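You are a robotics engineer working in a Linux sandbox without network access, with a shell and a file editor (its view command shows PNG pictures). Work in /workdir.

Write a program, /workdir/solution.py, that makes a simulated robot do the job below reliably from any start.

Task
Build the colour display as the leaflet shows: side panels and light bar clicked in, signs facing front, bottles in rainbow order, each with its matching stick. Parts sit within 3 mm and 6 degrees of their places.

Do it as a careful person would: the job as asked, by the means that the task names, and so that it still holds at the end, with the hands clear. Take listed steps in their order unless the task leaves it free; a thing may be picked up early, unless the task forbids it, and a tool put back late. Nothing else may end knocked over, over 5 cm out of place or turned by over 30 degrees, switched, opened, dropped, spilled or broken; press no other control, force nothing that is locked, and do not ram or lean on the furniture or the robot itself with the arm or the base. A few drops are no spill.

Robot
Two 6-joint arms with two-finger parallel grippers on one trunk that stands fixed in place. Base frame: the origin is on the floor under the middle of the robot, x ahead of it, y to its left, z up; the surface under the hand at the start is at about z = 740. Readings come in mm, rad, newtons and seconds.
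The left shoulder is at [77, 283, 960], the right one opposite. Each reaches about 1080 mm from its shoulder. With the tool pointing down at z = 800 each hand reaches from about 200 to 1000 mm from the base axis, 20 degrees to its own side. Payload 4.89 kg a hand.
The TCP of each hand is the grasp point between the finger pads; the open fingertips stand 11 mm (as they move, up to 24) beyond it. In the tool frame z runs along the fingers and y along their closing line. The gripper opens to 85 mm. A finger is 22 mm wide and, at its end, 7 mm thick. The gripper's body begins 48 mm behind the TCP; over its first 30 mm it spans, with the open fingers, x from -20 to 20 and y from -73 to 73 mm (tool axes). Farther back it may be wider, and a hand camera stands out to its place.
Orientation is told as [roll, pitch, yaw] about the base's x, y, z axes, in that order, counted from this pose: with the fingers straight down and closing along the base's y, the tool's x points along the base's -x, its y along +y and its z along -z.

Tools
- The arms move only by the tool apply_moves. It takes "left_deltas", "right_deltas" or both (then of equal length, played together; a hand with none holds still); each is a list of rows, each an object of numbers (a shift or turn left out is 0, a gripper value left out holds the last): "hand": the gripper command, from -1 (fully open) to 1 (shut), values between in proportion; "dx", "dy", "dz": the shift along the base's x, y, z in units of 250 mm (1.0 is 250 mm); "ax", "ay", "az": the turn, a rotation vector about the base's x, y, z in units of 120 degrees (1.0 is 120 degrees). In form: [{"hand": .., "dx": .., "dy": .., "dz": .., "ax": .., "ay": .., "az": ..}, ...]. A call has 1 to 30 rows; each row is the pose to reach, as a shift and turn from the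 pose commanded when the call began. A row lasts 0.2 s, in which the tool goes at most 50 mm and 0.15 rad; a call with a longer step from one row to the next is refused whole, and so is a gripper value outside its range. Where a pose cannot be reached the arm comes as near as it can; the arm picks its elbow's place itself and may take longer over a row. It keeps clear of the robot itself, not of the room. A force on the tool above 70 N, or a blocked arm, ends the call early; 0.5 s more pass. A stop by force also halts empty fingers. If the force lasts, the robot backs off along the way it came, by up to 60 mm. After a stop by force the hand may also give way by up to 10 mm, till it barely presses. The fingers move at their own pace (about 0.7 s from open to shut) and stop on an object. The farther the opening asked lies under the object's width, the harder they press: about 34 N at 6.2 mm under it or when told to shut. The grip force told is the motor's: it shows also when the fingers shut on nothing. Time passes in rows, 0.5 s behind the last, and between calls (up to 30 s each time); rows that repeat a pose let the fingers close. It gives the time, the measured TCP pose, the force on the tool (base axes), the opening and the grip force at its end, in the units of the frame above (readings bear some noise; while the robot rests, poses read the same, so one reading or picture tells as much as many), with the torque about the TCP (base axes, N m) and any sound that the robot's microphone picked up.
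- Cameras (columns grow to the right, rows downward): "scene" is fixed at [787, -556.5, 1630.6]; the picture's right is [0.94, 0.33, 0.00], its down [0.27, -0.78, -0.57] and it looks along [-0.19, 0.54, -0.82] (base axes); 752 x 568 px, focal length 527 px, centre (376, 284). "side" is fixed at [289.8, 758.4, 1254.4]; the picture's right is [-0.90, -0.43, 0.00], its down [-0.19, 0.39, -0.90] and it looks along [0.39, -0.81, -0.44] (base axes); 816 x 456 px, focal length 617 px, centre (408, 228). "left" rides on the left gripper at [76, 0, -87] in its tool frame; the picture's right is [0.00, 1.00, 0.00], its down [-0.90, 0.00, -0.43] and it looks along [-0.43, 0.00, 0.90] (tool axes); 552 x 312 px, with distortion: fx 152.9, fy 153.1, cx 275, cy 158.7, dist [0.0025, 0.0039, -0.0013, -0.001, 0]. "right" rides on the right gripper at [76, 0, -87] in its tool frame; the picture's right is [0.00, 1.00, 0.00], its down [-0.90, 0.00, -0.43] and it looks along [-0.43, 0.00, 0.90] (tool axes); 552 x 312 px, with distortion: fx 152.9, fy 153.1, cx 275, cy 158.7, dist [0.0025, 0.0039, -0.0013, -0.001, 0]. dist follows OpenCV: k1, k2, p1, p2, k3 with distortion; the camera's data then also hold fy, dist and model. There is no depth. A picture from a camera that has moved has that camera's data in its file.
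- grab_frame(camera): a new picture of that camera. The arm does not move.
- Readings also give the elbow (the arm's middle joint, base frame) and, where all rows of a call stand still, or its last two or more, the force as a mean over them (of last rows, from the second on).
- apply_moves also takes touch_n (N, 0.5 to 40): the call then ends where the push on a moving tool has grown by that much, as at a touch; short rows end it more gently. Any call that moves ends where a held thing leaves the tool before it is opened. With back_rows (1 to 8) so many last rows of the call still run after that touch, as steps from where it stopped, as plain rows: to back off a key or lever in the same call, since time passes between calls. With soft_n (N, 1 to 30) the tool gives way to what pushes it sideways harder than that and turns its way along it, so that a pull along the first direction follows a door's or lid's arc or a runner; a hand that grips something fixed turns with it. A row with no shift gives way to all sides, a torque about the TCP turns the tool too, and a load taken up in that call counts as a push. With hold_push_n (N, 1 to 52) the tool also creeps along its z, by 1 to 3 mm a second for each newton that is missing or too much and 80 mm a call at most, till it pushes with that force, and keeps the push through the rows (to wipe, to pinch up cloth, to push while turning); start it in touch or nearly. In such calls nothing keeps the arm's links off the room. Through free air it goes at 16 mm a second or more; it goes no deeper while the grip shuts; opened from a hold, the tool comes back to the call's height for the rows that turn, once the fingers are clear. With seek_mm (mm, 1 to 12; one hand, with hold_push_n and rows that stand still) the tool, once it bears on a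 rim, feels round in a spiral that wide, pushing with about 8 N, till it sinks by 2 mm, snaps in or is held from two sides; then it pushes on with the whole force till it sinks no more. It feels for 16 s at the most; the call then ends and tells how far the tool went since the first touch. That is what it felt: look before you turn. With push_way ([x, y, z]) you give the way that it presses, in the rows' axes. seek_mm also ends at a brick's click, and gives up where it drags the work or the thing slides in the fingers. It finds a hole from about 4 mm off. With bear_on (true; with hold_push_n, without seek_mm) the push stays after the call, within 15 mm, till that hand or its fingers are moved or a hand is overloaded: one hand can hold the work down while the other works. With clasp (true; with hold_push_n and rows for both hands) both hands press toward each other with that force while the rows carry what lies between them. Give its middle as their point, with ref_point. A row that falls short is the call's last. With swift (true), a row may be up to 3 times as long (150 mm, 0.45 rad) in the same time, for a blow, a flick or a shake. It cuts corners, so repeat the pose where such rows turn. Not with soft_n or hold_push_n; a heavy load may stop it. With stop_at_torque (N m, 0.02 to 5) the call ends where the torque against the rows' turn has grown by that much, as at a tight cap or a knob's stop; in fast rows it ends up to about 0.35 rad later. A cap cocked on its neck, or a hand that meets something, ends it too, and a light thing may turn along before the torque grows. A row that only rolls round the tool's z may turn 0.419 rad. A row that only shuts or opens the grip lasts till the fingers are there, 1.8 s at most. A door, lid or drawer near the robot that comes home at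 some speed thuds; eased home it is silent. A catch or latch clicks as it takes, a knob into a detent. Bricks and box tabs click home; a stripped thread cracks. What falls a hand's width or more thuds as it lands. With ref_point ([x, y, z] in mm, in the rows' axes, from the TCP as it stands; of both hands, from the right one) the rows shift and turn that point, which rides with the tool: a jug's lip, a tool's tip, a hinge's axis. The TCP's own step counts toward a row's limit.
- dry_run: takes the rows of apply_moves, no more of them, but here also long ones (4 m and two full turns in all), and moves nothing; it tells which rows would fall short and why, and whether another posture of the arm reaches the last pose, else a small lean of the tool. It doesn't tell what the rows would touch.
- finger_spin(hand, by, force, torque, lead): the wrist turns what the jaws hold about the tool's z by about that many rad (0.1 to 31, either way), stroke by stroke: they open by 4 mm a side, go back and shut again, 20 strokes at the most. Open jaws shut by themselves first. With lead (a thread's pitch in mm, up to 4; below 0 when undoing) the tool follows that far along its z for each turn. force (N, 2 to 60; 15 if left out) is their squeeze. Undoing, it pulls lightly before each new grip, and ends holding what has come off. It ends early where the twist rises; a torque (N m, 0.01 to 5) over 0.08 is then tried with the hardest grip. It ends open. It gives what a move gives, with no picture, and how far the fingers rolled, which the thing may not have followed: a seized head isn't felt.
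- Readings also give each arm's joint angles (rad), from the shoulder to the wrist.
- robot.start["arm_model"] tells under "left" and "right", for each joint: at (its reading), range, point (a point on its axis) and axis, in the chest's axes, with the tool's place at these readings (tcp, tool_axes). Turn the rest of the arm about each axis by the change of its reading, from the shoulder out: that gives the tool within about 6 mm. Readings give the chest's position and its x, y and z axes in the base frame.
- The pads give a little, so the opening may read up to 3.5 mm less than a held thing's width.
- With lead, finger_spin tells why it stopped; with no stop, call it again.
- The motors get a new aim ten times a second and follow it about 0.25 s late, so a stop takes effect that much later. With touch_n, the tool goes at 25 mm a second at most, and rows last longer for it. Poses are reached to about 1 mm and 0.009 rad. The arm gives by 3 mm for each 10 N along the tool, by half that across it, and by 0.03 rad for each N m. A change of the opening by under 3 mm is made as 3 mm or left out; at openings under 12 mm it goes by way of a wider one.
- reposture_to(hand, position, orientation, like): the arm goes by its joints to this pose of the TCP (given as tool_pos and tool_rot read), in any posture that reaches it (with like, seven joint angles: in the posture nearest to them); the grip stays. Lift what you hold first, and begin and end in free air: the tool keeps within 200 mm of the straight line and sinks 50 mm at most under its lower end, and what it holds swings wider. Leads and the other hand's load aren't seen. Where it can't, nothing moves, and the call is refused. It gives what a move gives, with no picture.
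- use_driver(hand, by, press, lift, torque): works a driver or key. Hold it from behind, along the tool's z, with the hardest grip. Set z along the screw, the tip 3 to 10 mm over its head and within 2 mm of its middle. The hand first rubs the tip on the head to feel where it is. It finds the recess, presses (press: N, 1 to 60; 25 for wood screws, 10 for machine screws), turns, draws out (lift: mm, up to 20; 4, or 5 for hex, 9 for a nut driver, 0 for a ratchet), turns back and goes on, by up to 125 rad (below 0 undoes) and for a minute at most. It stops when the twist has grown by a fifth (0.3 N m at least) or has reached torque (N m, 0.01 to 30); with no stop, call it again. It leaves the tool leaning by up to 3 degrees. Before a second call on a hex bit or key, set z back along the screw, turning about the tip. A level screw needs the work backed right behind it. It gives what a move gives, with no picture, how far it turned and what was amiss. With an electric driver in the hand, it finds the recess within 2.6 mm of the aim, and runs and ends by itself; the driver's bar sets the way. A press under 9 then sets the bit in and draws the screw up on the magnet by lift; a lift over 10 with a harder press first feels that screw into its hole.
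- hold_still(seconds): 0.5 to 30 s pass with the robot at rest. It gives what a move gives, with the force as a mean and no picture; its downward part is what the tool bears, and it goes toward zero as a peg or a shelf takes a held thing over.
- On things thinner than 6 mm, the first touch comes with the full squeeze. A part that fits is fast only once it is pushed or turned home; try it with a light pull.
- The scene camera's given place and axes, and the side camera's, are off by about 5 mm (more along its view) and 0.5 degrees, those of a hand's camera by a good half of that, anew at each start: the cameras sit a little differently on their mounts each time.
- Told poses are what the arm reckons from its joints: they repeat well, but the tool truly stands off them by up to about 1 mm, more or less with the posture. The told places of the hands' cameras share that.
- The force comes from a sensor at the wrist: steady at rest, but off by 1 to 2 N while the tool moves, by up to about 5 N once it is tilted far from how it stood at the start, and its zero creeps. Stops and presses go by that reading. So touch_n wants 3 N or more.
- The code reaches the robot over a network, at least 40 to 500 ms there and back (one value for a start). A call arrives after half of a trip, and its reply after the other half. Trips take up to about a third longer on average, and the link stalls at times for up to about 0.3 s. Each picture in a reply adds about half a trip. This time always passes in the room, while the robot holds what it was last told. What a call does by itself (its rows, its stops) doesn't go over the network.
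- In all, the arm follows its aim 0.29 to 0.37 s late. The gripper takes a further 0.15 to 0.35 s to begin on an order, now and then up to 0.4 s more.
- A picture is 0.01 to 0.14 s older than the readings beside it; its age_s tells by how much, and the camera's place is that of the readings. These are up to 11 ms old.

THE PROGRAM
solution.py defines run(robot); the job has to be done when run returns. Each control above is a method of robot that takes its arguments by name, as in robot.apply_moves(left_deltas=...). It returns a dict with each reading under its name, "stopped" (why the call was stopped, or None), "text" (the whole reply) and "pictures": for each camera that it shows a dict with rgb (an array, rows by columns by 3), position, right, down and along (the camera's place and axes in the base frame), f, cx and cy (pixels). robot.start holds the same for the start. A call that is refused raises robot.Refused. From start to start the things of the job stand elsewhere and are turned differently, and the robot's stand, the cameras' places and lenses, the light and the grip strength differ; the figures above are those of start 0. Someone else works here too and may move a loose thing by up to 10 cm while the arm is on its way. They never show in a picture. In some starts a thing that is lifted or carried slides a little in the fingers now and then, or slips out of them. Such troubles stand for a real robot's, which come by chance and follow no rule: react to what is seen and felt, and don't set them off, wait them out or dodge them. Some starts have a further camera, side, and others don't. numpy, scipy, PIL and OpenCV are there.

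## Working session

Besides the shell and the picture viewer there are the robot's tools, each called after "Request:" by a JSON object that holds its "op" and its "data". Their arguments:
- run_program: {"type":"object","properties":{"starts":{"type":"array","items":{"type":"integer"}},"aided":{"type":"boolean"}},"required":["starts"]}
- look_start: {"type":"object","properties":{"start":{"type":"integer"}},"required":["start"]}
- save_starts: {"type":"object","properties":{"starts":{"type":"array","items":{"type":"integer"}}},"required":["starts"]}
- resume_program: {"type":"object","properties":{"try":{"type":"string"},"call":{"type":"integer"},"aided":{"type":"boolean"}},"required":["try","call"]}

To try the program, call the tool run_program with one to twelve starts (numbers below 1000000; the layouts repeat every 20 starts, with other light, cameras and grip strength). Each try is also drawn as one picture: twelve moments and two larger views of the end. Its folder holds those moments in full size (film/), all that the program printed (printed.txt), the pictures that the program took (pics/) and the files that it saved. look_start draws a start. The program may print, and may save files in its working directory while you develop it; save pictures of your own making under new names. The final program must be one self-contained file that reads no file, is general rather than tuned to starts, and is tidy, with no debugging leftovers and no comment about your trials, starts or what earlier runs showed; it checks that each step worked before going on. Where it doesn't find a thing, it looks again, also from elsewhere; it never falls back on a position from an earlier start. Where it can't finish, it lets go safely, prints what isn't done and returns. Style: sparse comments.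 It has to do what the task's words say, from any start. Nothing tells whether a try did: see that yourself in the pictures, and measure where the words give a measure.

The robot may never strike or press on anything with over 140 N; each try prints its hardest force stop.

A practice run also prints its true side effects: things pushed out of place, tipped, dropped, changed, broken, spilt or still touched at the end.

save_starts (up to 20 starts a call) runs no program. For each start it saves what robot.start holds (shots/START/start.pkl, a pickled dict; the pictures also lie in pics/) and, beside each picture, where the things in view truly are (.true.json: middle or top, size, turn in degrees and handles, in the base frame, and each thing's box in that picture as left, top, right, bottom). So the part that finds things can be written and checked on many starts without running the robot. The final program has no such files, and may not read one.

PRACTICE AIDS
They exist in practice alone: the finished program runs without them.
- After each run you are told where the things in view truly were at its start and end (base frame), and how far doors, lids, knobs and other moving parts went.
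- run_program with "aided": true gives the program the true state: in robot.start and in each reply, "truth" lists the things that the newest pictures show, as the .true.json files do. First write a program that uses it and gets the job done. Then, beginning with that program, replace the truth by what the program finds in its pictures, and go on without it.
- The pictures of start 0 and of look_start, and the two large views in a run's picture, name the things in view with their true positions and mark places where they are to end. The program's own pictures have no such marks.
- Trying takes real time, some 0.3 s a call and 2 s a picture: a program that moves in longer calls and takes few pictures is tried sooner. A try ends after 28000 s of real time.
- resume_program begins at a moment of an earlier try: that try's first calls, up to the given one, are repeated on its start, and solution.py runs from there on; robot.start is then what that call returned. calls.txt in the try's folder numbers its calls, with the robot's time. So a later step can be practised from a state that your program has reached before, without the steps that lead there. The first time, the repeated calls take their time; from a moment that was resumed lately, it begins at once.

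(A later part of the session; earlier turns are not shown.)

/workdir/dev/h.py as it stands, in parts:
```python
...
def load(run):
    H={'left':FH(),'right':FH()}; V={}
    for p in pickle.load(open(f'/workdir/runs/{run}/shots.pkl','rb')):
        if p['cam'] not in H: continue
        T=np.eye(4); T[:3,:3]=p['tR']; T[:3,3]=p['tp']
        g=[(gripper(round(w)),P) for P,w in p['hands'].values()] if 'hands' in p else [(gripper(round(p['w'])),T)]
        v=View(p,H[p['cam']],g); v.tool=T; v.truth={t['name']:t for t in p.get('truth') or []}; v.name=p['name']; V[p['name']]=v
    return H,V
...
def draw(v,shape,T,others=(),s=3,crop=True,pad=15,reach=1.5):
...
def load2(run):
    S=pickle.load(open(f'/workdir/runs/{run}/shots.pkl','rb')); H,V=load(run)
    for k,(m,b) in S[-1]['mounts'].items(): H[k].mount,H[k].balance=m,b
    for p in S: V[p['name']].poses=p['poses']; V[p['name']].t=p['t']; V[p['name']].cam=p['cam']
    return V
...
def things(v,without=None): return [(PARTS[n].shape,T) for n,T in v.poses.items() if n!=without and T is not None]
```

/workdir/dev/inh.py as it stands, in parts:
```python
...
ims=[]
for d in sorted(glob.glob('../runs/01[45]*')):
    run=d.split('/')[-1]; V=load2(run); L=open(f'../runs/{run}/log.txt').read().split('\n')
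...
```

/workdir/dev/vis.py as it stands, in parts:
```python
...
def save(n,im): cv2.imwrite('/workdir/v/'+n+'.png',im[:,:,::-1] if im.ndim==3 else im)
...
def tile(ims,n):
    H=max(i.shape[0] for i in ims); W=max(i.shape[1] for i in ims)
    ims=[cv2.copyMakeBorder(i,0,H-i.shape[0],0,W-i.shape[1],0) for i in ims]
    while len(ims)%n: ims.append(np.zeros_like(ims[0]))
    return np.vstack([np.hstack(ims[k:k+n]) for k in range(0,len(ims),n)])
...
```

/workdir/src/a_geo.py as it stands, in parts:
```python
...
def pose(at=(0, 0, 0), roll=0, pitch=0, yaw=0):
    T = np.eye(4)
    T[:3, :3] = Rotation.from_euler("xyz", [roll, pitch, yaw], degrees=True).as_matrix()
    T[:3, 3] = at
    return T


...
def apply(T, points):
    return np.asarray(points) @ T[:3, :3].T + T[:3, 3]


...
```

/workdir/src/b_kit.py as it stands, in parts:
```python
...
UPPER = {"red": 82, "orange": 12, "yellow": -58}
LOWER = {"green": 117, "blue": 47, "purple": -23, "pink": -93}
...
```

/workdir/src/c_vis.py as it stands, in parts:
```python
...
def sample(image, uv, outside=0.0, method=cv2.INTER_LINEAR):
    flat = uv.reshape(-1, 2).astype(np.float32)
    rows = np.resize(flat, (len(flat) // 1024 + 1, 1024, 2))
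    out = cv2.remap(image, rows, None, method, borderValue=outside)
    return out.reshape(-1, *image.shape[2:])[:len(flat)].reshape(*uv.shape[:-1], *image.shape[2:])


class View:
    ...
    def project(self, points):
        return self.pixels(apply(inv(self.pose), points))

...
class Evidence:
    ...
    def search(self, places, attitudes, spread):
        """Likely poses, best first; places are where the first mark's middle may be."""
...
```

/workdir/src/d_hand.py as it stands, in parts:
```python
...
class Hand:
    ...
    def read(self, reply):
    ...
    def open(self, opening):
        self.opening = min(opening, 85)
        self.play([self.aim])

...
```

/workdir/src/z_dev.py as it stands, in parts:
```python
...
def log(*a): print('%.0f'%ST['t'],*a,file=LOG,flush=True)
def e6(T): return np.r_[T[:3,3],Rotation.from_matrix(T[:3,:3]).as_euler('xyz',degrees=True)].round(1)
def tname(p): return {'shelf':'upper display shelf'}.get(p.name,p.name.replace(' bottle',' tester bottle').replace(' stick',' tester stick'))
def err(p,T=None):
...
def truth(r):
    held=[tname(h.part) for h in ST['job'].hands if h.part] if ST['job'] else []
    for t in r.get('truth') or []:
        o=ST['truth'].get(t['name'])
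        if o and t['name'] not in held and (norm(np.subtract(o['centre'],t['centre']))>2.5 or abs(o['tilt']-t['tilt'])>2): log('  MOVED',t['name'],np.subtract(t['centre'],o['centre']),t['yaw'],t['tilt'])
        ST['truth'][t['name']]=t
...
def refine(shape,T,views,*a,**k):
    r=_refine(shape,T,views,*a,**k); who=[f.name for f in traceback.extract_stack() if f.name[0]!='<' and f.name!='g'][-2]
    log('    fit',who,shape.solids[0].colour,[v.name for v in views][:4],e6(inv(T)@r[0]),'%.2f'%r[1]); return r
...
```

View /workdir/v/a.png

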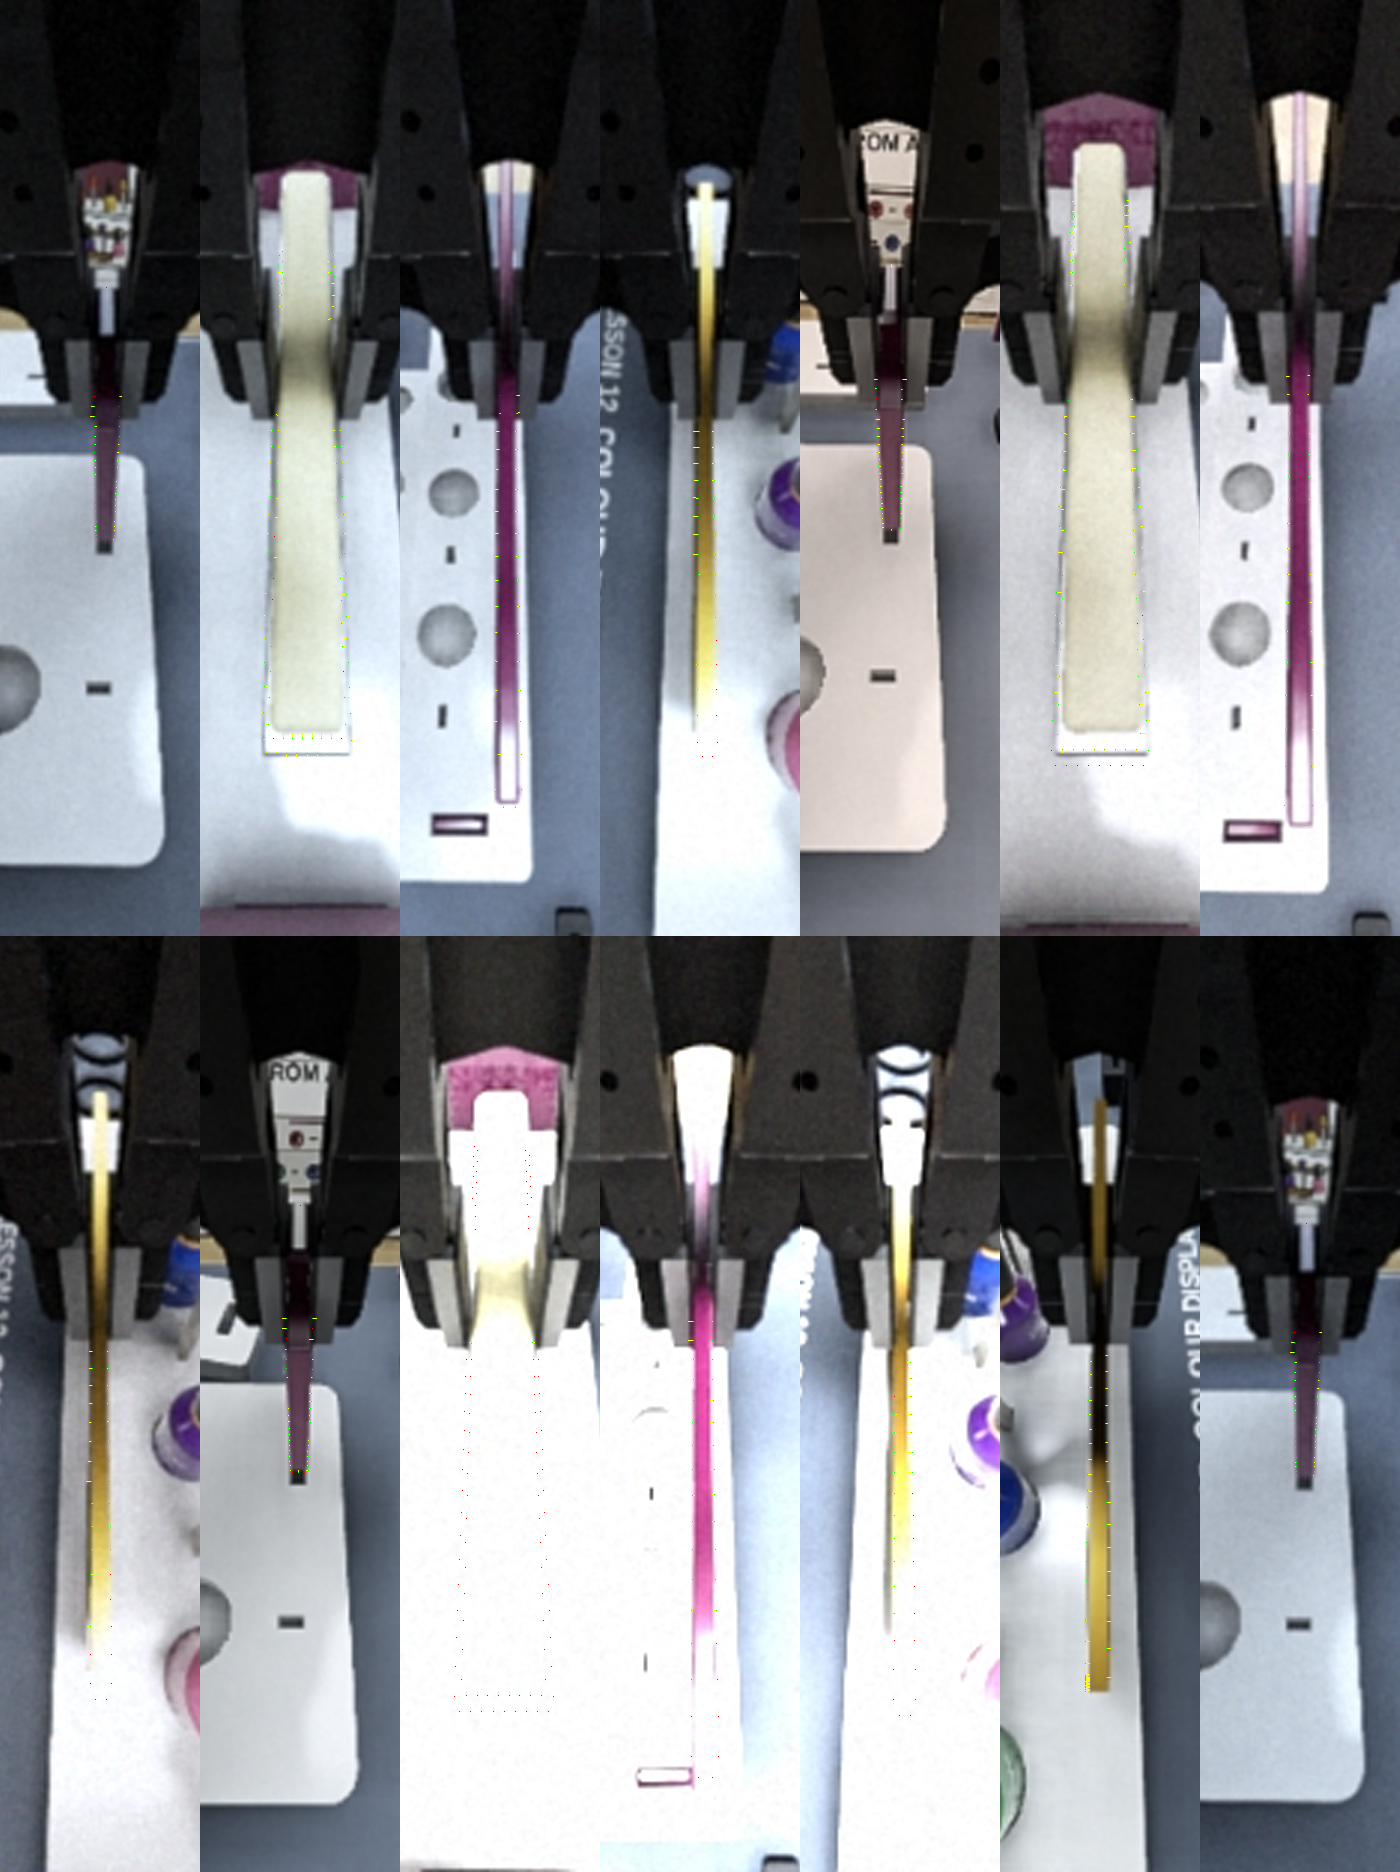

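```bash
cd /workdir; awk '($1>200 && $1<=380) || ($1>940 && $1<=972) || ($1>1130 && $1<=1280)' runs/015_start2/log.txt | grep -v -e search -e 'DAB front' | grep -v '127. .*\(bottle\|panel\|red\|orange\|yellow\|green\|purple\|pink\|plum\)' | tr -s ' '| cut -c1-130
```

```text
202 SAYS left heard: snap
202 PRESS 24 [-5.9 2.3 23.7] [735.7 178. 827.6]
203 LETGO left side panel [ 0.8 0.3 -1. 0.3 -0.2 0.1] [-1.4 0.8 4.1] 
207 fit check plum [29] [-0.1 -0.1 -0.1 0. -0.2 0. ] 0.70
207 CHECK left side panel True [-0.1 -0.1 -0.1 0. -0.2 0. ] 
207 MOUNT light bar [ 43. -277.9 3.2 0.4 -1.3 0.3]
207 NOREACH left [[740.0, -228.0, 832.0, 1.0, 0.0, -90.0], [737.0, 50.0, 792.0, 0.0, 0.0, -90.0]]
207 NOREACH left [[740.0, -228.0, 832.0, 1.0, 0.0, -90.0], [737.0, 50.0, 792.0, -0.0, -0.0, 90.0]]
207 NOREACH left [[740.0, -228.0, 832.0, -1.0, -0.0, 90.0], [737.0, 50.0, 792.0, -0.0, -0.0, 90.0]]
223 fit follow_board white [30, 31] [ 0.4 -0.5 0.3 -0. -0. -0.2] 0.26
223 fit measure cream [30, 31] [-0.6 -0.4 1.4 -0. -0.6 -0.3] 0.62
229 GRIP right light bar 18.0 [ 0.4 -0.5 0.8] [ 0.1 -0. 35. 0.6 -0. 90. ] 
236 fit follow_board white [32] [-0.1 -0.1 0.3 -0. 0. 0.1] 0.80
242 DAB light bar [0. 0.] [ 0.3 -0.1 3. 0.1 -0.5 0.3] [-0.4 -0.6 1.4] 
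245 PRESS 24 [-2.4 -4. 22.3] [737.4 49.8 794.6]
246 LETGO light bar [ 0.4 -0.2 2.7 0.2 -0.7 0.2] [ 1.6 -1.9 6.4] 
257 STOP right [-0.3 0.1 1.2] [-0.31 0.15 12.69]
259 SAYS right heard: snap
259 PRESS 50 [-12.8 -8.2 49.4] [736.7 49.9 805.2]
262 fit check cream [33] [-0. -0. -0. 0. -0. -0.] 0.00
262 CHECK light bar True [-0. -0. -0. 0. -0. -0.] 
262 MOUNT shelf [138.9 32.8 -0.7 -0. 0. 168.4]
279 fit follow_board white [34, 35] [ 0.3 -0.3 -0.5 0. 0. -0. ] 0.98
279 fit measure white [34, 35] [ 0.1 -0.2 0.5 -0.1 0. -0.1] 0.99
286 GRIP left shelf 56.1 [-1.3 0.5 0.2] [ -0. -0. 22.3 0. 0.1 -90. ] ERR [ 1.2 -0.2 -0.5] tilt 0/0.1
296 fit follow_board white [36] [-0. 0.3 0.1 0. 0. -0. ] 0.98
296 fit put white [36] [ 0.2 -0.7 -0. -0. -0.6 0.2] 0.93
303 DAB shelf [0. 0.] [-0.1 -0.5 0.4 -0. 0.1 0.2] [-0.9 0.6 -1.1] ERR [0.3 0.4 0.2] tilt 1/0.1
303 LETGO shelf [-0.1 -0.5 0.4 -0. 0.1 0.2] [-0.9 0.6 -1.1] ERR [0.3 0.4 0.2] tilt 1/0.1
308 fit check white [37] [ 0.2 -0.3 -0.1 -0.1 0. 0.1] 0.91
308 CHECK shelf True [ 0.2 -0.3 -0.1 -0.1 0. 0.1] ERR [ 0.6 0.7 -0.3] tilt 0/0.1
308 MOUNT header sign [ 145.1 -239.8 1.2 -1.3 -0.1 -166.1]
323 fit follow_board white [38, 39] [ 1.1 0. 0. -0. 0. 0.1] 0.11
323 fit measure plum [38, 39] [ 0.4 -1.1 -0. 0.1 0. -1.4] 0.11
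323 fit measure plum [38, 39] [ 1.5 -1.7 -0.1 0. 1.5 -1. ] 0.07
323 fit measure plum [38, 39] [-0.4 -3.9 0.1 0.2 1.4 -2.3] 0.18
323 SEEK header sign
336 fit measure plum [40, 41, 42] [ 0. 0.1 -0.9 -0.1 0.4 -0.5] 0.62
336 fit measure plum [40, 41, 42] [ 1.8 1. -0.1 -0.2 -0.3 -0.4] 0.26
336 fit measure plum [40, 41, 42] [-1.7 -0.6 0.3 0.4 0.3 0.1] 0.27
336 fit measure plum [40, 41, 42] [-1.1 8.6 -1. -0.1 0.4 -1.2] 0.63
336 fit measure plum [40, 41, 42] [ 1.1 -0.7 -0. -0.1 -0.7 -0.9] 0.19
336 fit measure plum [40, 41, 42] [-0.9 4.5 -0.4 0.1 0.7 -1.5] 0.21
336 fit spot plum [40, 41, 42] [-5.7 1.4 1.9 -0.4 3.6 -0.1] 0.47
336 fit spot plum [40, 41, 42] [ 2.3 2.9 6.2 2.8 -2. 0.3] 0.29
336 fit spot plum [40, 41, 42] [ 3.4 4.8 1.4 3.7 -2.6 0.3] 0.20
336 fit spot plum [40, 41, 42] [ 4.1 1.1 3.1 2.2 -3.3 -1. ] 0.21
336 SPOT header sign True [ 147.2 -277.8 0.6 -0.1 0.4 -0.1] ERR [ 0.2 0.2 -2.1] tilt 0/0.4
336 MOUNT header sign [ 147.2 -277.8 0.6 -0.1 0.4 -0.1]
347 fit follow_board white [43, 44] [-2.5 0.2 0.1 -0. 0. -0.1] 0.62
347 fit measure plum [43, 44] [ 4.1 1.5 -0.7 -0.2 -0.9 -0.4] 0.49
347 fit measure plum [43, 44] [-0.5 -2.5 -0. 0. -0.4 -3.6] 0.22
347 fit measure plum [43, 44] [ 1.5 0.1 0.2 0.1 -1.5 0.5] 0.33
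353 GRIP right header sign 4.0 [ 0.5 -0.5 0. ] [ 0.2 -0. 115. 0.9 -0.2 90. ] ERR [-0. 1.8 -2.7] tilt 0/1.0
359 fit follow_board white [45] [2.2 0.2 0.7 0. 0. 0.2] 0.69
359 fit follow_board white [45] [ 0.2 -0.1 -0.1 -0. 0. -0.1] 0.40
365 DAB header sign [0. 0.] [ 0.2 -0.2 6.7 -0.1 -0.3 -0.5] [-0.2 -0.6 0.9] ERR [ 0.4 1.3 -2.4] tilt 1/0.3
368 LETGO header sign [ 0.4 -0.2 5.9 -0.3 -0.6 -0.5] [ 0.6 0.1 -0.1] ERR [ 1.2 1.5 -3.2] tilt 0/0.7
370 MOVED header sign [ 1. 1. -9.] -90.0 0
372 fit check plum [46] [-0. -0. -0. 0. -0.3 0. ] 0.79
372 fit check plum [46] [ 0.3 0. -0. -0.2 1.3 -0.1] 0.18
372 fit check plum [46] [-0.3 0.1 -0. -0.3 -0.6 0.2] 0.14
372 CHECK header sign True [-0. -0. -0. 0. -0.3 0. ] ERR [ 0.1 0.3 -0.1] tilt 0/0.3
372 MOUNT red bottle [ 10.1 210.1 0.1 0.1 -0.2 -0. ]
948 fit follow_board white [109, 110] [-0. -0.2 0.3 -0. -0. -0.2] 0.51
948 fit measure pink [109, 110] [ 0.8 0.3 -0.1 -0.9 -0.7 -0.4] 0.53
948 fit measure pink [109, 110] [ 2.8 0.5 0.1 -0.7 0.9 0.2] 0.36
948 fit measure pink [109, 110] [-2. 0.9 0.3 0.2 -2.7 0.5] 0.53
954 GRIP right pink stick 14.1 [-1. -0.6 1.1] [-0.4 -0.2 77.8 0.9 -9.3 -0.2] ERR [-0.9 -0.7 0.2] tilt 2/1.1
959 fit follow_board white [111] [-0.1 0.1 -0.3 -0. -0. -0. ] 0.67
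959 fit put pink [111] [-0.4 -0.3 0. -0.3 0.2 -0.1] 0.26
966 DAB pink stick [0. 0.] [ 0.1 -0.1 0.2 0. -0.1 -0. ] [ 0.3 -0.6 1.5] ERR [-0.8 -0.5 1.5] tilt 2/0.1
966 LETGO pink stick [ 0.1 -0.1 0.2 0. -0.1 -0. ] [ 0.3 -0.6 1.5] ERR [-0.8 -0.5 1.5] tilt 2/0.1
967 MOVED pink tester stick [3. 0. 0.] -90.0 6
970 fit check pink [112] [ 0. 0. -0. 0. 0. -0.] 0.06
970 fit check pink [112] [-0. 0.1 -0. -0.1 -0.1 -0. ] 0.04
970 fit check pink [112] [ 0.2 0.1 0.1 -0.3 0.7 -0. ] 0.16
970 CHECK pink stick False [-0.4 0.1 0.1 -0.3 6.7 -0. ] ERR [ 0.3 -0. 1. ] tilt 6/6.7
970 MOUNT pink stick [ -26.4 -125.9 7.1 -0.3 6.7 -0. ]
1131 fit follow_board white [126] [ 0. -0. 0. -0. 0. -0.] 0.94
1131 fit check pink [126] [ 0.2 0. 0. 0.1 0.2 -0. ] 0.72
1131 fit check pink [126] [0.4 0. 0. 0.2 0. 0. ] 0.23
1131 fit check pink [126] [-0.3 -0.2 -0. 0.5 -0.6 -0. ] 0.22
1131 CHECK pink stick True [ 0.2 0. 0. 0.1 0.2 -0. ] ERR [-0. 0. 0.9] tilt 1/0.3
1131 MOUNT front sign [ 93.3 -278.2 1.1 -0.1 -3.5 -0.5]
1148 fit follow_board white [127, 128] [ 1.2 -0.1 0. -0. -0. 0.1] 0.44
1148 fit measure gold [127, 128] [-2.8 -0.8 -0.1 -0.2 -0.2 0.9] 0.55
1154 GRIP right front sign 4.0 [-1.3 -1.7 0.9] [ 0. -0. 45.5 0.2 -0.2 90. ] 
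1161 fit follow_board white [129] [ 0. 0. 0. -0. 0. -0.] 0.00
1206 fit follow_board white [130, 131, 132] [-1.4 0.5 -0.3 0. -0. -0.1] 0.95
1206 fit inspect_grip gold [130, 131, 132] [-0.5 0.8 -0.5 -0.7 0.3 -0.2] 0.77
1206 fit inspect_grip gold [130, 131, 132] [-0.1 1.2 4.7 -0.5 0.1 -0.1] 0.77
1206 fit inspect_grip gold [130, 131, 132] [ 0.3 1.5 9.8 -0.3 -0.2 0. ] 0.75
1206 fit inspect_grip gold [130, 131, 132] [ 0.7 2. -5.5 1.1 -0.5 0.2] 0.46
1206 fit inspect_grip gold [130, 131, 132] [-0.5 -2.8 -0.4 -6.6 0.3 -0.2] 0.77
1206 fit inspect_grip gold [130, 131, 132] [-0.5 4.4 -0.3 5.3 0.3 -0.1] 0.76
1206 INSPECT front sign [ 0.6 -1.6 45.8 0. -0.8 90.1] 
1211 LETGO front sign [ 0.2 -0. 3.5 0.2 -5.9 0.1] [-1.5 -1.7 1.4] 
1216 fit check gold [133] [-0.1 0. -0. -0. -0.2 0. ] 0.00
1216 CHECK front sign False [-0.1 0. -0. -0. -0.2 0. ] 
1216 MOUNT front sign [-59.1 0. 8. -0. -0.2 0. ]
1232 fit follow_board white [134, 135] [ 0.1 -0.5 -0.2 -0. -0. 0. ] 0.96
1232 fit measure gold [134, 135] [-0.7 -0.3 -0.8 -0. -2. 0. ] 0.82
1236 MOVED blue tester stick [0. 4. 1.] -90.0 6
1238 GRIP left front sign 4.4 [2. 0. 0.3] [ 0.4 -0. 45.5 -2. 0. -90. ] 
1242 fit follow_board white [136] [-0.1 -0. 0. 0. -0. 0. ] 0.85
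1248 LETGO front sign [ 0.3 0.1 3. 0.1 -6.1 -0.2] [ 1.2 0.7 -0.1] 
1253 fit check gold [137] [-0.6 -0. -0.1 0.4 -0.8 -0.2] 0.53
1253 CHECK front sign True [-0.6 -0. -0.1 0.4 -0.8 -0.2] 
1274 fit follow_board white [138, 139, 140, 141] [-0.4 0.5 0.1 0. -0. 0.1] 0.64
1274 fit follow_board white [138, 139, 140, 141] [ 0.6 -0.6 -0.6 0. 0. -0.2] 0.64
1274 fit check blue [138, 139, 140, 141] [ 1.1 -0.1 0. 0.4 0.2 0. ] 0.80
1274 fit check gold [138, 139, 140, 141] [-0.4 -0.1 -0.3 0.1 -0.8 -0.3] 0.49
1274 CHECK front sign True [-0.4 -0.1 -0.3 0.1 -0.8 -0.3] 
1274 fit check white [138, 139, 140, 141] [ 0.2 -0.6 -0.1 0.1 -0. 0. ] 0.68
1274 CHECK shelf True [ 0.2 -0.6 -0.1 0.1 -0. 0. ] ERR [-0. -0.1 0. ] tilt 0/0.1
1274 fit check blue [138, 139, 140, 141] [ 0.6 0.6 -0.1 -3.1 0.5 -0. ] 0.43
1274 fit check blue [138, 139, 140, 141] [ 0.4 -0.2 -0. 1.1 -0.7 -0. ] 0.18
1274 fit check blue [138, 139, 140, 141] [ 0.2 0.4 -0.1 -0.6 0.7 -0. ] 0.25
1274 CHECK blue stick True [ 0.6 0.6 -0.1 -3.1 0.5 -0. ] ERR [-0.2 -0.9 -0.5] tilt 6/3.2
1274 fit check cream [138, 139, 140, 141] [0.4 0. 0.1 0.3 0.4 0.1] 0.43
1274 CHECK light bar True [0.4 0. 0.1 0.3 0.4 0.1] 
1274 CHECK header sign True [ 0.5 -0.4 0.1 -0.1 0.3 -0.2] ERR [ 0.7 -0.4 -0.4] tilt 0/0.3
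1280 END {'blue stick': 6}
1280 CPU 56.652037845
```

```bash
cd /workdir/dev; grep -m1 'fit inspect' ../runs/015_start0/log.txt; grep 'fit inspect' ../runs/014_start4/log.txt ../runs/015_start0/log.txt | cut -d: -f2; cat > t.py <<'EOF'
from h import *
import re
ims=[]
for run,n,c in (('015_start2','front sign','gold'),('015_start0','orange bottle','orange'),('014_start4','yellow stick','yellow')):
    V=load2(run); ids=eval(re.search(r'fit inspect_grip %s (\[.*?\])'%c,open(f'../runs/{run}/log.txt').read())[1])
    for i in ids[1:]:
        v=V[i]; ims.append(cv2.resize(draw(v,PARTS[n].shape,v.poses[n],things(v,n),s=4,crop=False),None,fx=.35,fy=.35,interpolation=cv2.INTER_AREA))
save('a',tile(ims,2))
EOF
python3 t.py
```

```text
494     fit inspect_grip orange [49, 50, 51] [-1.  -0.4 -2.1 -0.3  3.4 -0. ] 0.34
572     fit inspect_grip yellow [70, 71, 72] [ 2.4 -0.6  0.6 -0.4 -3.8  0. ] 0.70
572     fit inspect_grip yellow [70, 71, 72] [ 6.4 -0.8  1.7 -0.5 -3.2 -0. ] 0.51
572     fit inspect_grip yellow [70, 71, 72] [ 5.8 -0.8 -3.2 -0.5 -1.5 -0. ] 0.47
572     fit inspect_grip yellow [70, 71, 72] [ 5.1 -0.8 -7.4 -0.4 -0.3 -0.1] 0.41
572     fit inspect_grip yellow [70, 71, 72] [ 4.2 -0.8 -4.2 -0.4 -2.8  0. ] 0.62
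572     fit inspect_grip yellow [70, 71, 72] [ 9.2 -0.6  0.9 -0.4 -9.7  0.1] 0.67
834     fit inspect_grip purple [101, 102, 103] [ 1.8  0.2  1.9  0.1 -3.  -0. ] 0.82
834     fit inspect_grip purple [101, 102, 103] [ 1.8  0.2  6.8  0.1 -2.9 -0. ] 0.81
834     fit inspect_grip purple [101, 102, 103] [ 2.5  0.2 -8.1  0.1 -1.7 -0. ] 0.56
834     fit inspect_grip purple [101, 102, 103] [ 2.9  0.2 -3.5  0.1 -2.3 -0. ] 0.56
834     fit inspect_grip purple [101, 102, 103] [-4.5  0.2  1.6  0.1  3.1 -0. ] 0.81
834     fit inspect_grip purple [101, 102, 103] [ 1.2  0.3 -3.4  0.2  2.7  0. ] 0.49
940     fit inspect_grip gold [112, 113, 114] [ 0.1 -0.8 -1.2 -0.6 -0.3 -0.2] 0.74
940     fit inspect_grip gold [112, 113, 114] [ 0.4 -0.7  4.  -0.4 -0.4 -0.1] 0.74
940     fit inspect_grip gold [112, 113, 114] [ 0.6 -1.   9.3 -0.2 -0.5  0. ] 0.74
940     fit inspect_grip gold [112, 113, 114] [ 0.8  1.2 -0.7  1.  -0.5  0.3] 0.48
940     fit inspect_grip gold [112, 113, 114] [ 0.1 -4.3 -0.9 -6.6 -0.3 -0.1] 0.72
940     fit inspect_grip gold [112, 113, 114] [ 0.1  2.6 -1.   5.5 -0.2 -0.2] 0.73
494     fit inspect_grip orange [49, 50, 51] [-1.  -0.4 -2.1 -0.3  3.4 -0. ] 0.34
494     fit inspect_grip orange [49, 50, 51] [ 0.6 -0.7 -5.4 -0.5 -0.5 -0.1] 0.70
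494     fit inspect_grip orange [49, 50, 51] [ 0.6 -0.8 -0.5 -0.5 -0.4 -0.1] 0.69
494     fit inspect_grip orange [49, 50, 51] [ 0.5 -0.8  4.5 -0.6 -0.4 -0.1] 0.69
494     fit inspect_grip orange [49, 50, 51] [ 0.4  0.2 -1.1  0.1  1.8  0. ] 0.35
494     fit inspect_grip orange [49, 50, 51] [ 4.1 -0.4 -3.  -0.4  0.  -0.1] 0.35
```

View /workdir/v/a.png

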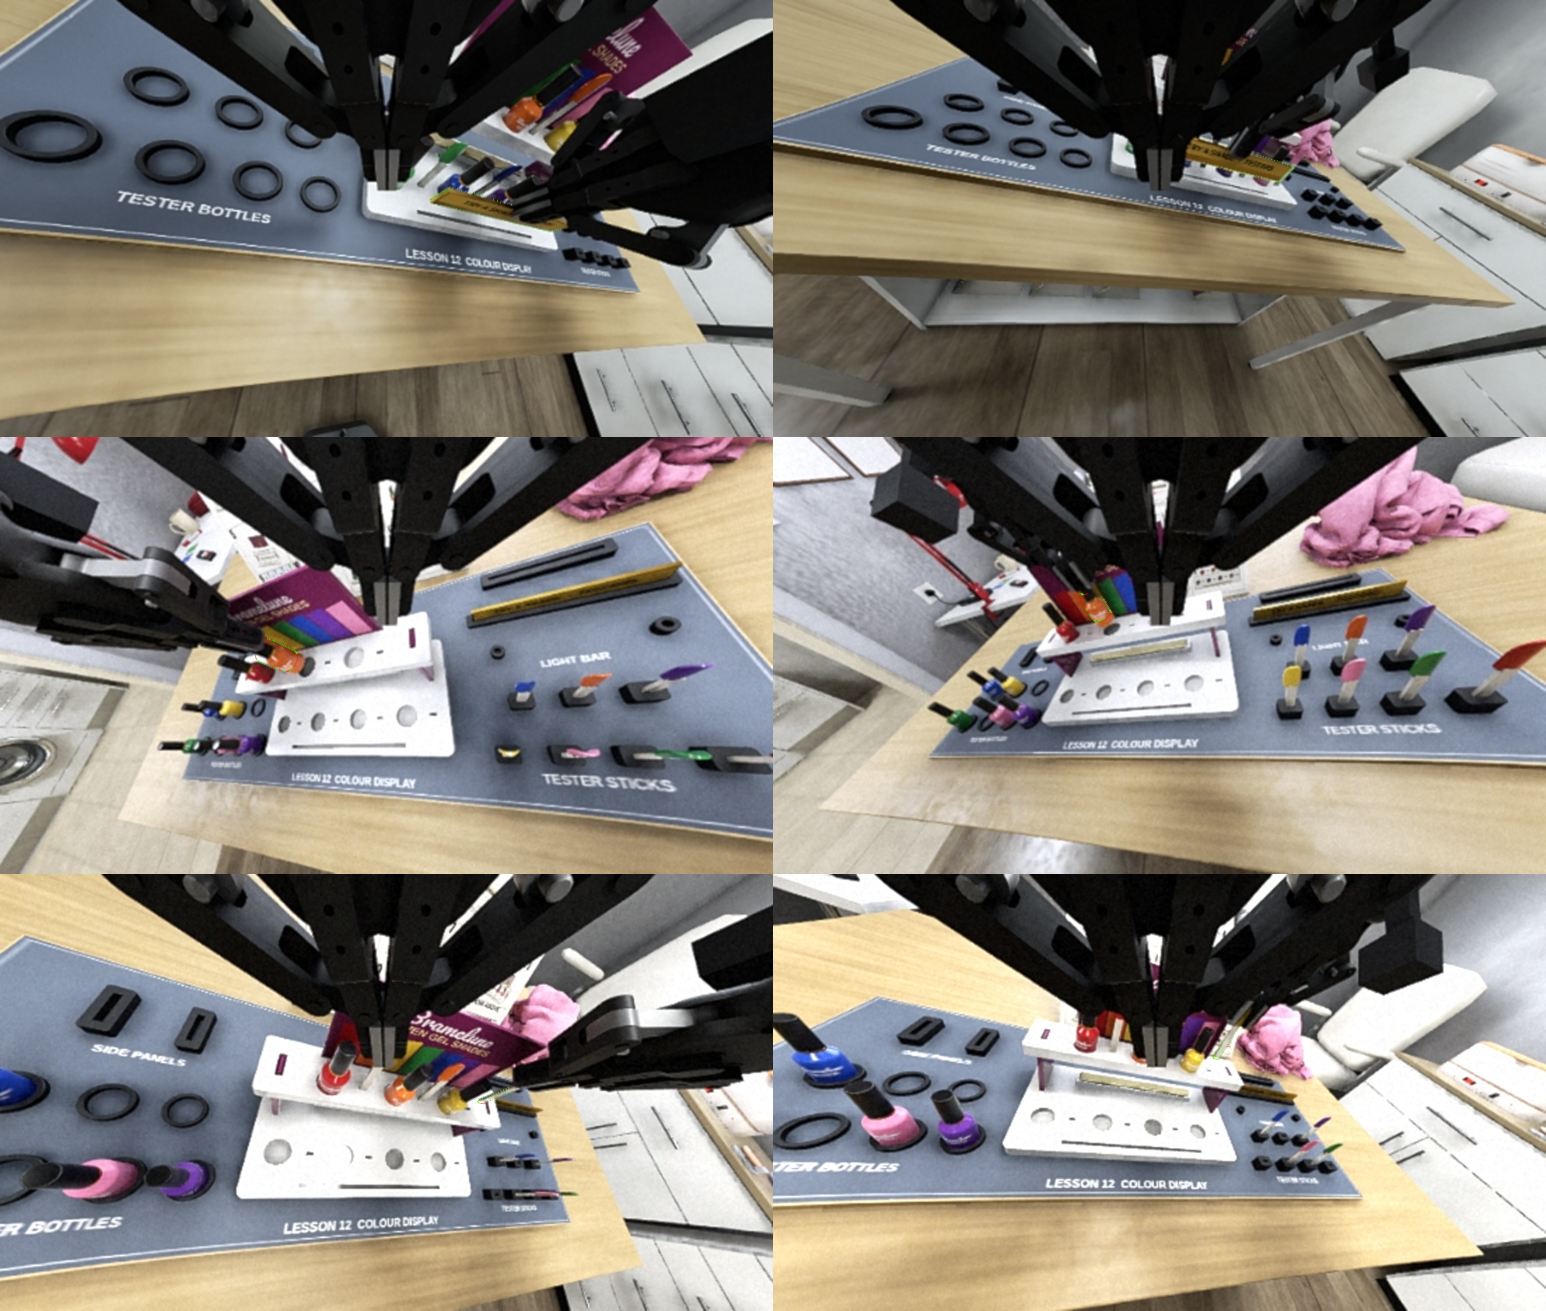

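```bash
cd /workdir/dev; cat > lab.py <<'EOF'
from h import *
import re
rows=[]
for d in sorted(glob.glob('../runs/01[45]*')):
    run=d.split('/')[-1]; V=load2(run); txt=open(d+'/log.txt').read(); ims=[]
    for c in [*UPPER,*LOWER]:
        n=c+' bottle'; ids=eval(re.search(r'fit measure \w+ (\[.*?\])',txt[txt.index('MOUNT '+n):])[1]); vs=[V[i] for i in ids]
        T=vs[0].poses[n]; T,s=refine(PARTS[n].shape,pose(T[:3,3]),vs,things(vs[0],n),(2,2,.4,.3,.3,0))
        yaw=vs[1].truth[c+' tester bottle']['yaw']+90
        a=np.radians(np.arange(-90,90,1.)+yaw); z=np.arange(32,0,-.25)
        P=np.stack(np.broadcast_arrays(-13*np.cos(a),-13*np.sin(a),z[:,None]),-1)
        ims.append(np.vstack([sample(v.rgb,v.project(apply(T,P)),method=cv2.INTER_CUBIC) for v in vs]).clip(0,255).astype(np.uint8)); ims[-1][::4,90]=0
    rows.append(np.hstack(ims))
save('a',np.vstack(rows[:4]))
EOF
python3 lab.py; grep -n -i -B1 -A6 "bottle" /workdir/shots/0/pics/*scene*.true.json | head -30
```

```text
1:{"time_s": 0.0, "things": [{"name": "upper display shelf", "centre": [829.0, 0.0, 756.0], "size": [290.0, 56.0, 14.0], "yaw": -90.0, "tilt": 0, "foot_top_z": [749.0, 763.0], "box": [458, 263, 520, 399]}, {"name": "header sign", "centre": [845.0, -278.0, 809.0], "size": [190.0, 4.0, 114.0], "yaw": -90.0, "tilt": 0, "foot_top_z": [751.0, 866.0], "box": [449, 390, 490, 529]}, {"name": "red tester bottle", "centre": [707.0, 210.0, 784.0], "size": [26.0, 26.0, 70.0], "yaw": -115.0, "tilt": 0, "foot_top_z": [749.0, 819.0], "box": [451, 208, 464, 236]}, {"name": "orange tester bottle", "centre": [642.0, 290.0, 784.0], "size": [26.0, 26.0, 70.0], "yaw": -78.0, "tilt": 0, "foot_top_z": [749.0, 819.0], "box": [433, 176, 445, 203]}, {"name": "yellow tester bottle", "centre": [707.0, 265.0, 784.0], "size":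 [26.0, 26.0, 70.0], "yaw": -91.0, "tilt": 0, "foot_top_z": [749.0, 819.0], "box": [458, 190, 470, 218]}, {"name": "red tester stick", "centre": [630.0, -333.0, 788.0], "size": [14.0, 5.0, 79.0], "yaw": -90.0, "tilt": 1, "foot_top_z": [749.0, 828.0], "box": [324, 441, 330, 458]}, {"name": "orange tester stick", "centre": [680.0, -264.0, 788.0], "size": [14.0, 5.0, 79.0], "yaw": -90.0, "tilt": 1, "foot_top_z": [749.0, 828.0], "box": [369, 411, 375, 428]}, {"name": "yellow tester stick", "centre": [630.0, -195.0, 788.0], "size": [14.0, 5.0, 79.0], "yaw": -90.0, "tilt": 1, "foot_top_z": [749.0, 828.0], "box": [356, 364, 360, 383]}, {"name": "green tester bottle", "centre": [642.0, 345.0, 784.0], "size": [26.0, 26.0, 70.0], "yaw": -104.0, "tilt": 0, "foot_top_z": [749.0, 819.0], "box": [439, 159, 451, 186]}, {"name": "blue tester bottle", "centre": [707.0, 320.0, 784.0], "size": [26.0, 26.0, 70.0], "yaw": -67.0, "tilt": 0, "foot_top_z": [749.0, 819.0], "box": [464, 173, 476, 201]}, {"name": "purple tester bottle", "centre": [642.0, 185.0, 784.0], "size": [26.0, 26.0, 70.0], "yaw": -80.0, "tilt": 0, "foot_top_z": [749.0, 819.0], "box": [419, 209, 432, 237]}, {"name": "pink tester bottle", "centre": [642.0, 235.0, 784.0], "size": [26.0, 26.0, 70.0], "yaw": -93.0, "tilt": 0, "foot_top_z": [749.0, 819.0], "box": [426, 193, 438, 220]}, {"name": "green tester stick", "centre": [630.0, -287.0, 788.0], "size": [14.0, 5.0, 79.0], "yaw": -90.0, "tilt": 1, "foot_top_z": [749.0, 828.0], "box": [335, 414, 341, 431]}, {"name": "blue tester stick", "centre": [680.0, -218.0, 788.0], "size": [14.0, 5.0, 79.0], "yaw": -90.0, "tilt": 1, "foot_top_z": [749.0, 828.0], "box": [378, 385, 384, 404]}, {"name": "purple tester stick", "centre": [680.0, -310.0, 788.0], "size": [14.0, 5.0, 79.0], "yaw":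 -90.0, "tilt": 1, "foot_top_z": [749.0, 828.0], "box": [360, 437, 365, 454]}, {"name": "pink tester stick", "centre": [630.0, -241.0, 788.0], "size": [14.0, 5.0, 79.0], "yaw": -90.0, "tilt": 1, "foot_top_z": [749.0, 828.0], "box": [346, 388, 351, 406]}]}
```

View /workdir/v/a.png

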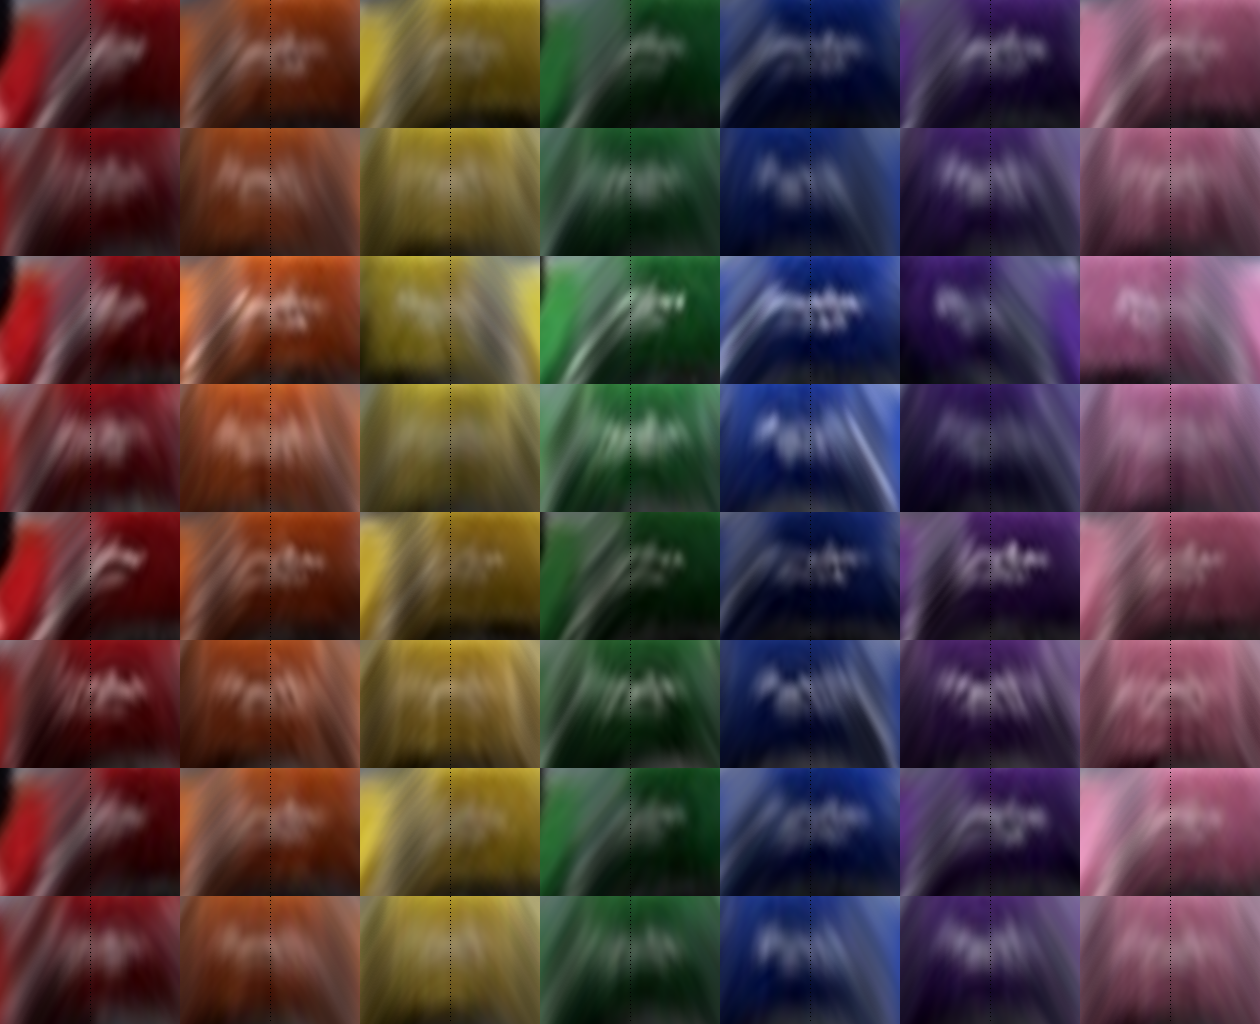

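```bash
cd /workdir; ls -t v | head -60
```

```text
a.png
b.png
sc16.png
starts.txt
sc12.png
sc8.png
sc4.png
sc0.png
```

```bash
cd /workdir/dev; ls ../runs; cat > t.py <<'EOF'
from h import *
import re
rows=[]
for d in sorted(glob.glob('../runs/01[45]*')):
    run=d.split('/')[-1]; V=load2(run); txt=open(d+'/log.txt').read(); ims=[]
    for c in [*UPPER,*LOWER]:
        n=c+' bottle'; ids=eval(re.search(r'fit put \w+ (\[.*?\])',txt[txt.index('MOUNT '+n):])[1]); vs=[V[i] for i in ids]; v=vs[0]
        T=v.poses[n]; T,s=refine(PARTS[n].shape,T,vs,things(vs[0],n),(0.5, 0.15, 0.3, 1, 0.7, 0.2),v.tool@pose((0,0,12)))
        yaw=v.truth[c+' tester bottle']['yaw']+90
        a=np.radians(np.arange(-90,90,1.)+yaw); z=np.arange(32,0,-.25)
        P=np.stack(np.broadcast_arrays(-13*np.cos(a),-13*np.sin(a),z[:,None]),-1)
        ims.append(np.vstack([sample(v.rgb,v.project(apply(T,P)),method=cv2.INTER_CUBIC) for v in vs]).clip(0,255).astype(np.uint8)); ims[-1][::4,90]=0
    rows.append(np.hstack(ims))
save('a',np.vstack(rows))
EOF
python3 t.py; ls ../runs/002*/pics | head -40
```

```text
002_start4
003_start4
004_start4
005_start4
006_start4
006_start5
006_start6
007_start4
008_start4
008_start5
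009_start13
009_start18
009_start2
009_start9
010_start0
010_start2
011_start0
011_start1
011_start10
011_start11
011_start12
011_start14
011_start15
011_start16
011_start3
011_start5
011_start7
011_start8
014_start3
014_start4
015_start0
015_start13
015_start2
015_start9
000_left.json
000_left.png
000_right.json
000_right.png
000_scene.json
000_scene.png
000_side.json
000_side.png
005_right.json
005_right.png
006_scene.json
006_scene.png
007_scene.json
007_scene.png
008_side.json
008_side.png
```

View /workdir/v/a.png

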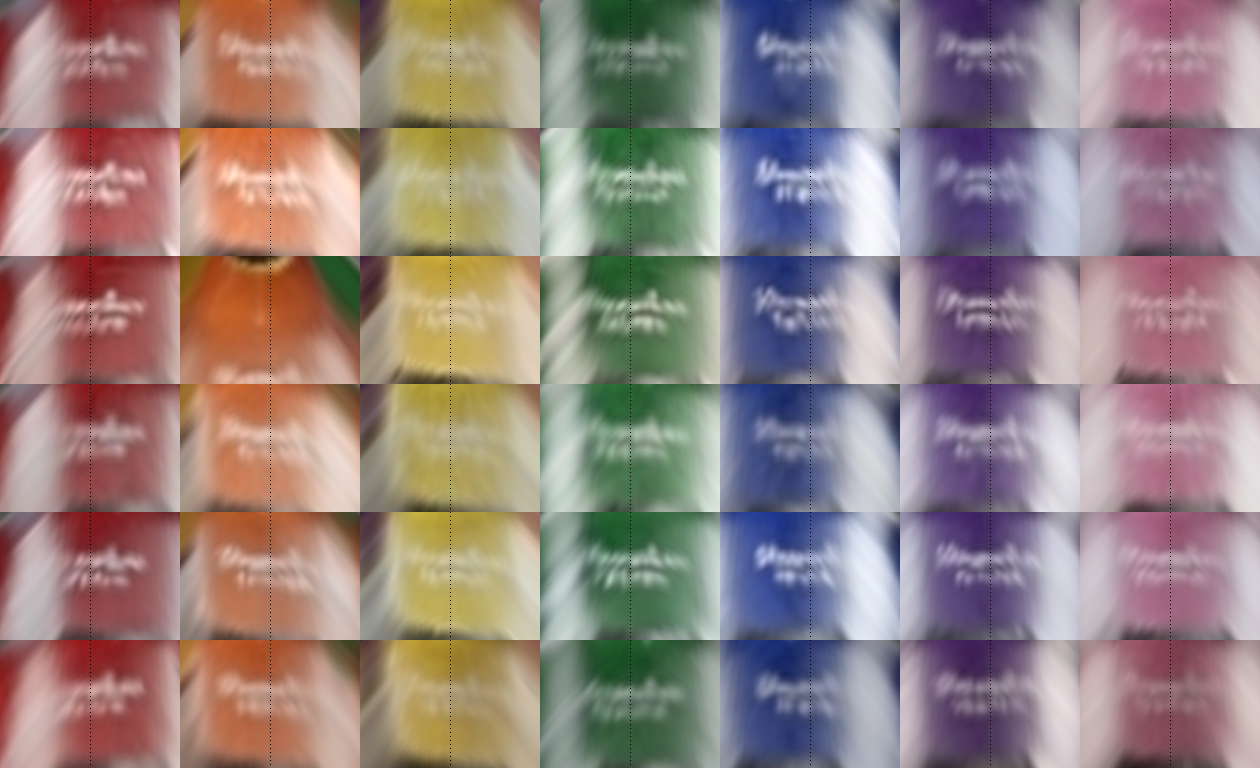

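```bash
cd /workdir; ls runs/003_start4 runs/003_start4/pics; tail -30 runs/003_start4/solution.py
```

```text
runs/003_start4:
calls.txt
film
film.png
pics
printed.txt
shots.pkl
solution.py

runs/003_start4/pics:
000_left.json
000_left.png
000_right.json
000_right.png
000_scene.json
000_scene.png
000_side.json
000_side.png
005_right.json
005_right.png
007_right.json
007_right.png
009_right.json
009_right.png
012_right.json
012_right.png
014_right.json
014_right.png
016_right.json
016_right.png
019_right.json
019_right.png
021_right.json
021_right.png
023_right.json
023_right.png
026_right.json
026_right.png
028_right.json
028_right.png
030_right.json
030_right.png
            rows.append(dict(hand=s.hand,dx=a[0],dy=a[1],dz=a[2],ax=b[0],ay=b[1],az=b[2]))
        r=s.call(rows,**k)
        if r['stopped'] or k.get('hold_push_n'):
            s.cp=s.p.copy(); s.cR=s.R.copy()
        else: s.cp=p; s.cR=R
        return r
SH=[]
def snap(robot,arm,name,cam=None):
    r=robot.grab_frame(camera=cam or arm.side)
    p=dict(r['pictures'][cam or arm.side]); p['name']=name; p['tp']=arm.p.copy(); p['tR']=arm.R.copy(); p['cam']=cam or arm.side; p['w']=arm.w
    SH.append(p); return p
def dump(): pickle.dump(SH,open('shots.pkl','wb'))
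CAM=np.array([76.,0,-87])
def camgo(a,c,R,**k): return a.go(np.array(c,float)-R@CAM,R,**k)
def run(robot):
    L=Arm(robot,'left'); Rr=Arm(robot,'right')
    L.go([450,480,1050],rot())
    a=Rr
    a.go([550,-200,1050],rot())
    o=np.array([735,42,741.]); u=np.array([.09,-.996,0]); h=np.array([.996,.09,0]); t=np.radians(28)
    v=np.sin(t)*h+[0,0,np.cos(t)]; n=-np.cos(t)*h+[0,0,np.sin(t)]
    R=rot(0,-62,5)
    for i,vc in enumerate([215,130,55]):
        for j,uc in list(enumerate([55,160,265,370]))[::(1,-1,1)[i]]:
            d=125
            if i==2 and j>=2: vc=125; uc-=15
            if i==1 and j==3: vc=150
            r=camgo(a,o+u*uc+v*(vc-20)+n*d,R,hold=1); print(i,j,r['stopped'],a.p-a.cp); snap(robot,a,f'leaf{i}{j}')
    a.go([550,-200,1050],rot())
    dump()
```

```bash
cd /workdir/dev; cat > t.py <<'EOF'
from h import *
H,V=load('003_start4')
o=np.array([735,42,741.]); u=np.array([.09,-.996,0]); h=np.array([.996,.09,0]); t=np.radians(28); w=np.sin(t)*h+[0,0,np.cos(t)]
rows=[]
for i,vc in enumerate([225,135,50]):
    r=[]
    for j,uc in enumerate([55,160,265,370]):
        U,W=np.meshgrid(np.arange(uc-58,uc+58,.3),np.arange(vc+50,vc-55,-.3)); v=V[f'leaf{i}{j}']
        r.append(sample(v.rgb,v.project(o+U[...,None]*u+W[...,None]*w),method=cv2.INTER_CUBIC).clip(0,255).astype(np.uint8))
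    rows.append(np.hstack(r))
save('a',np.vstack(rows))
EOF
python3 t.py
```

```text
(no output)
```

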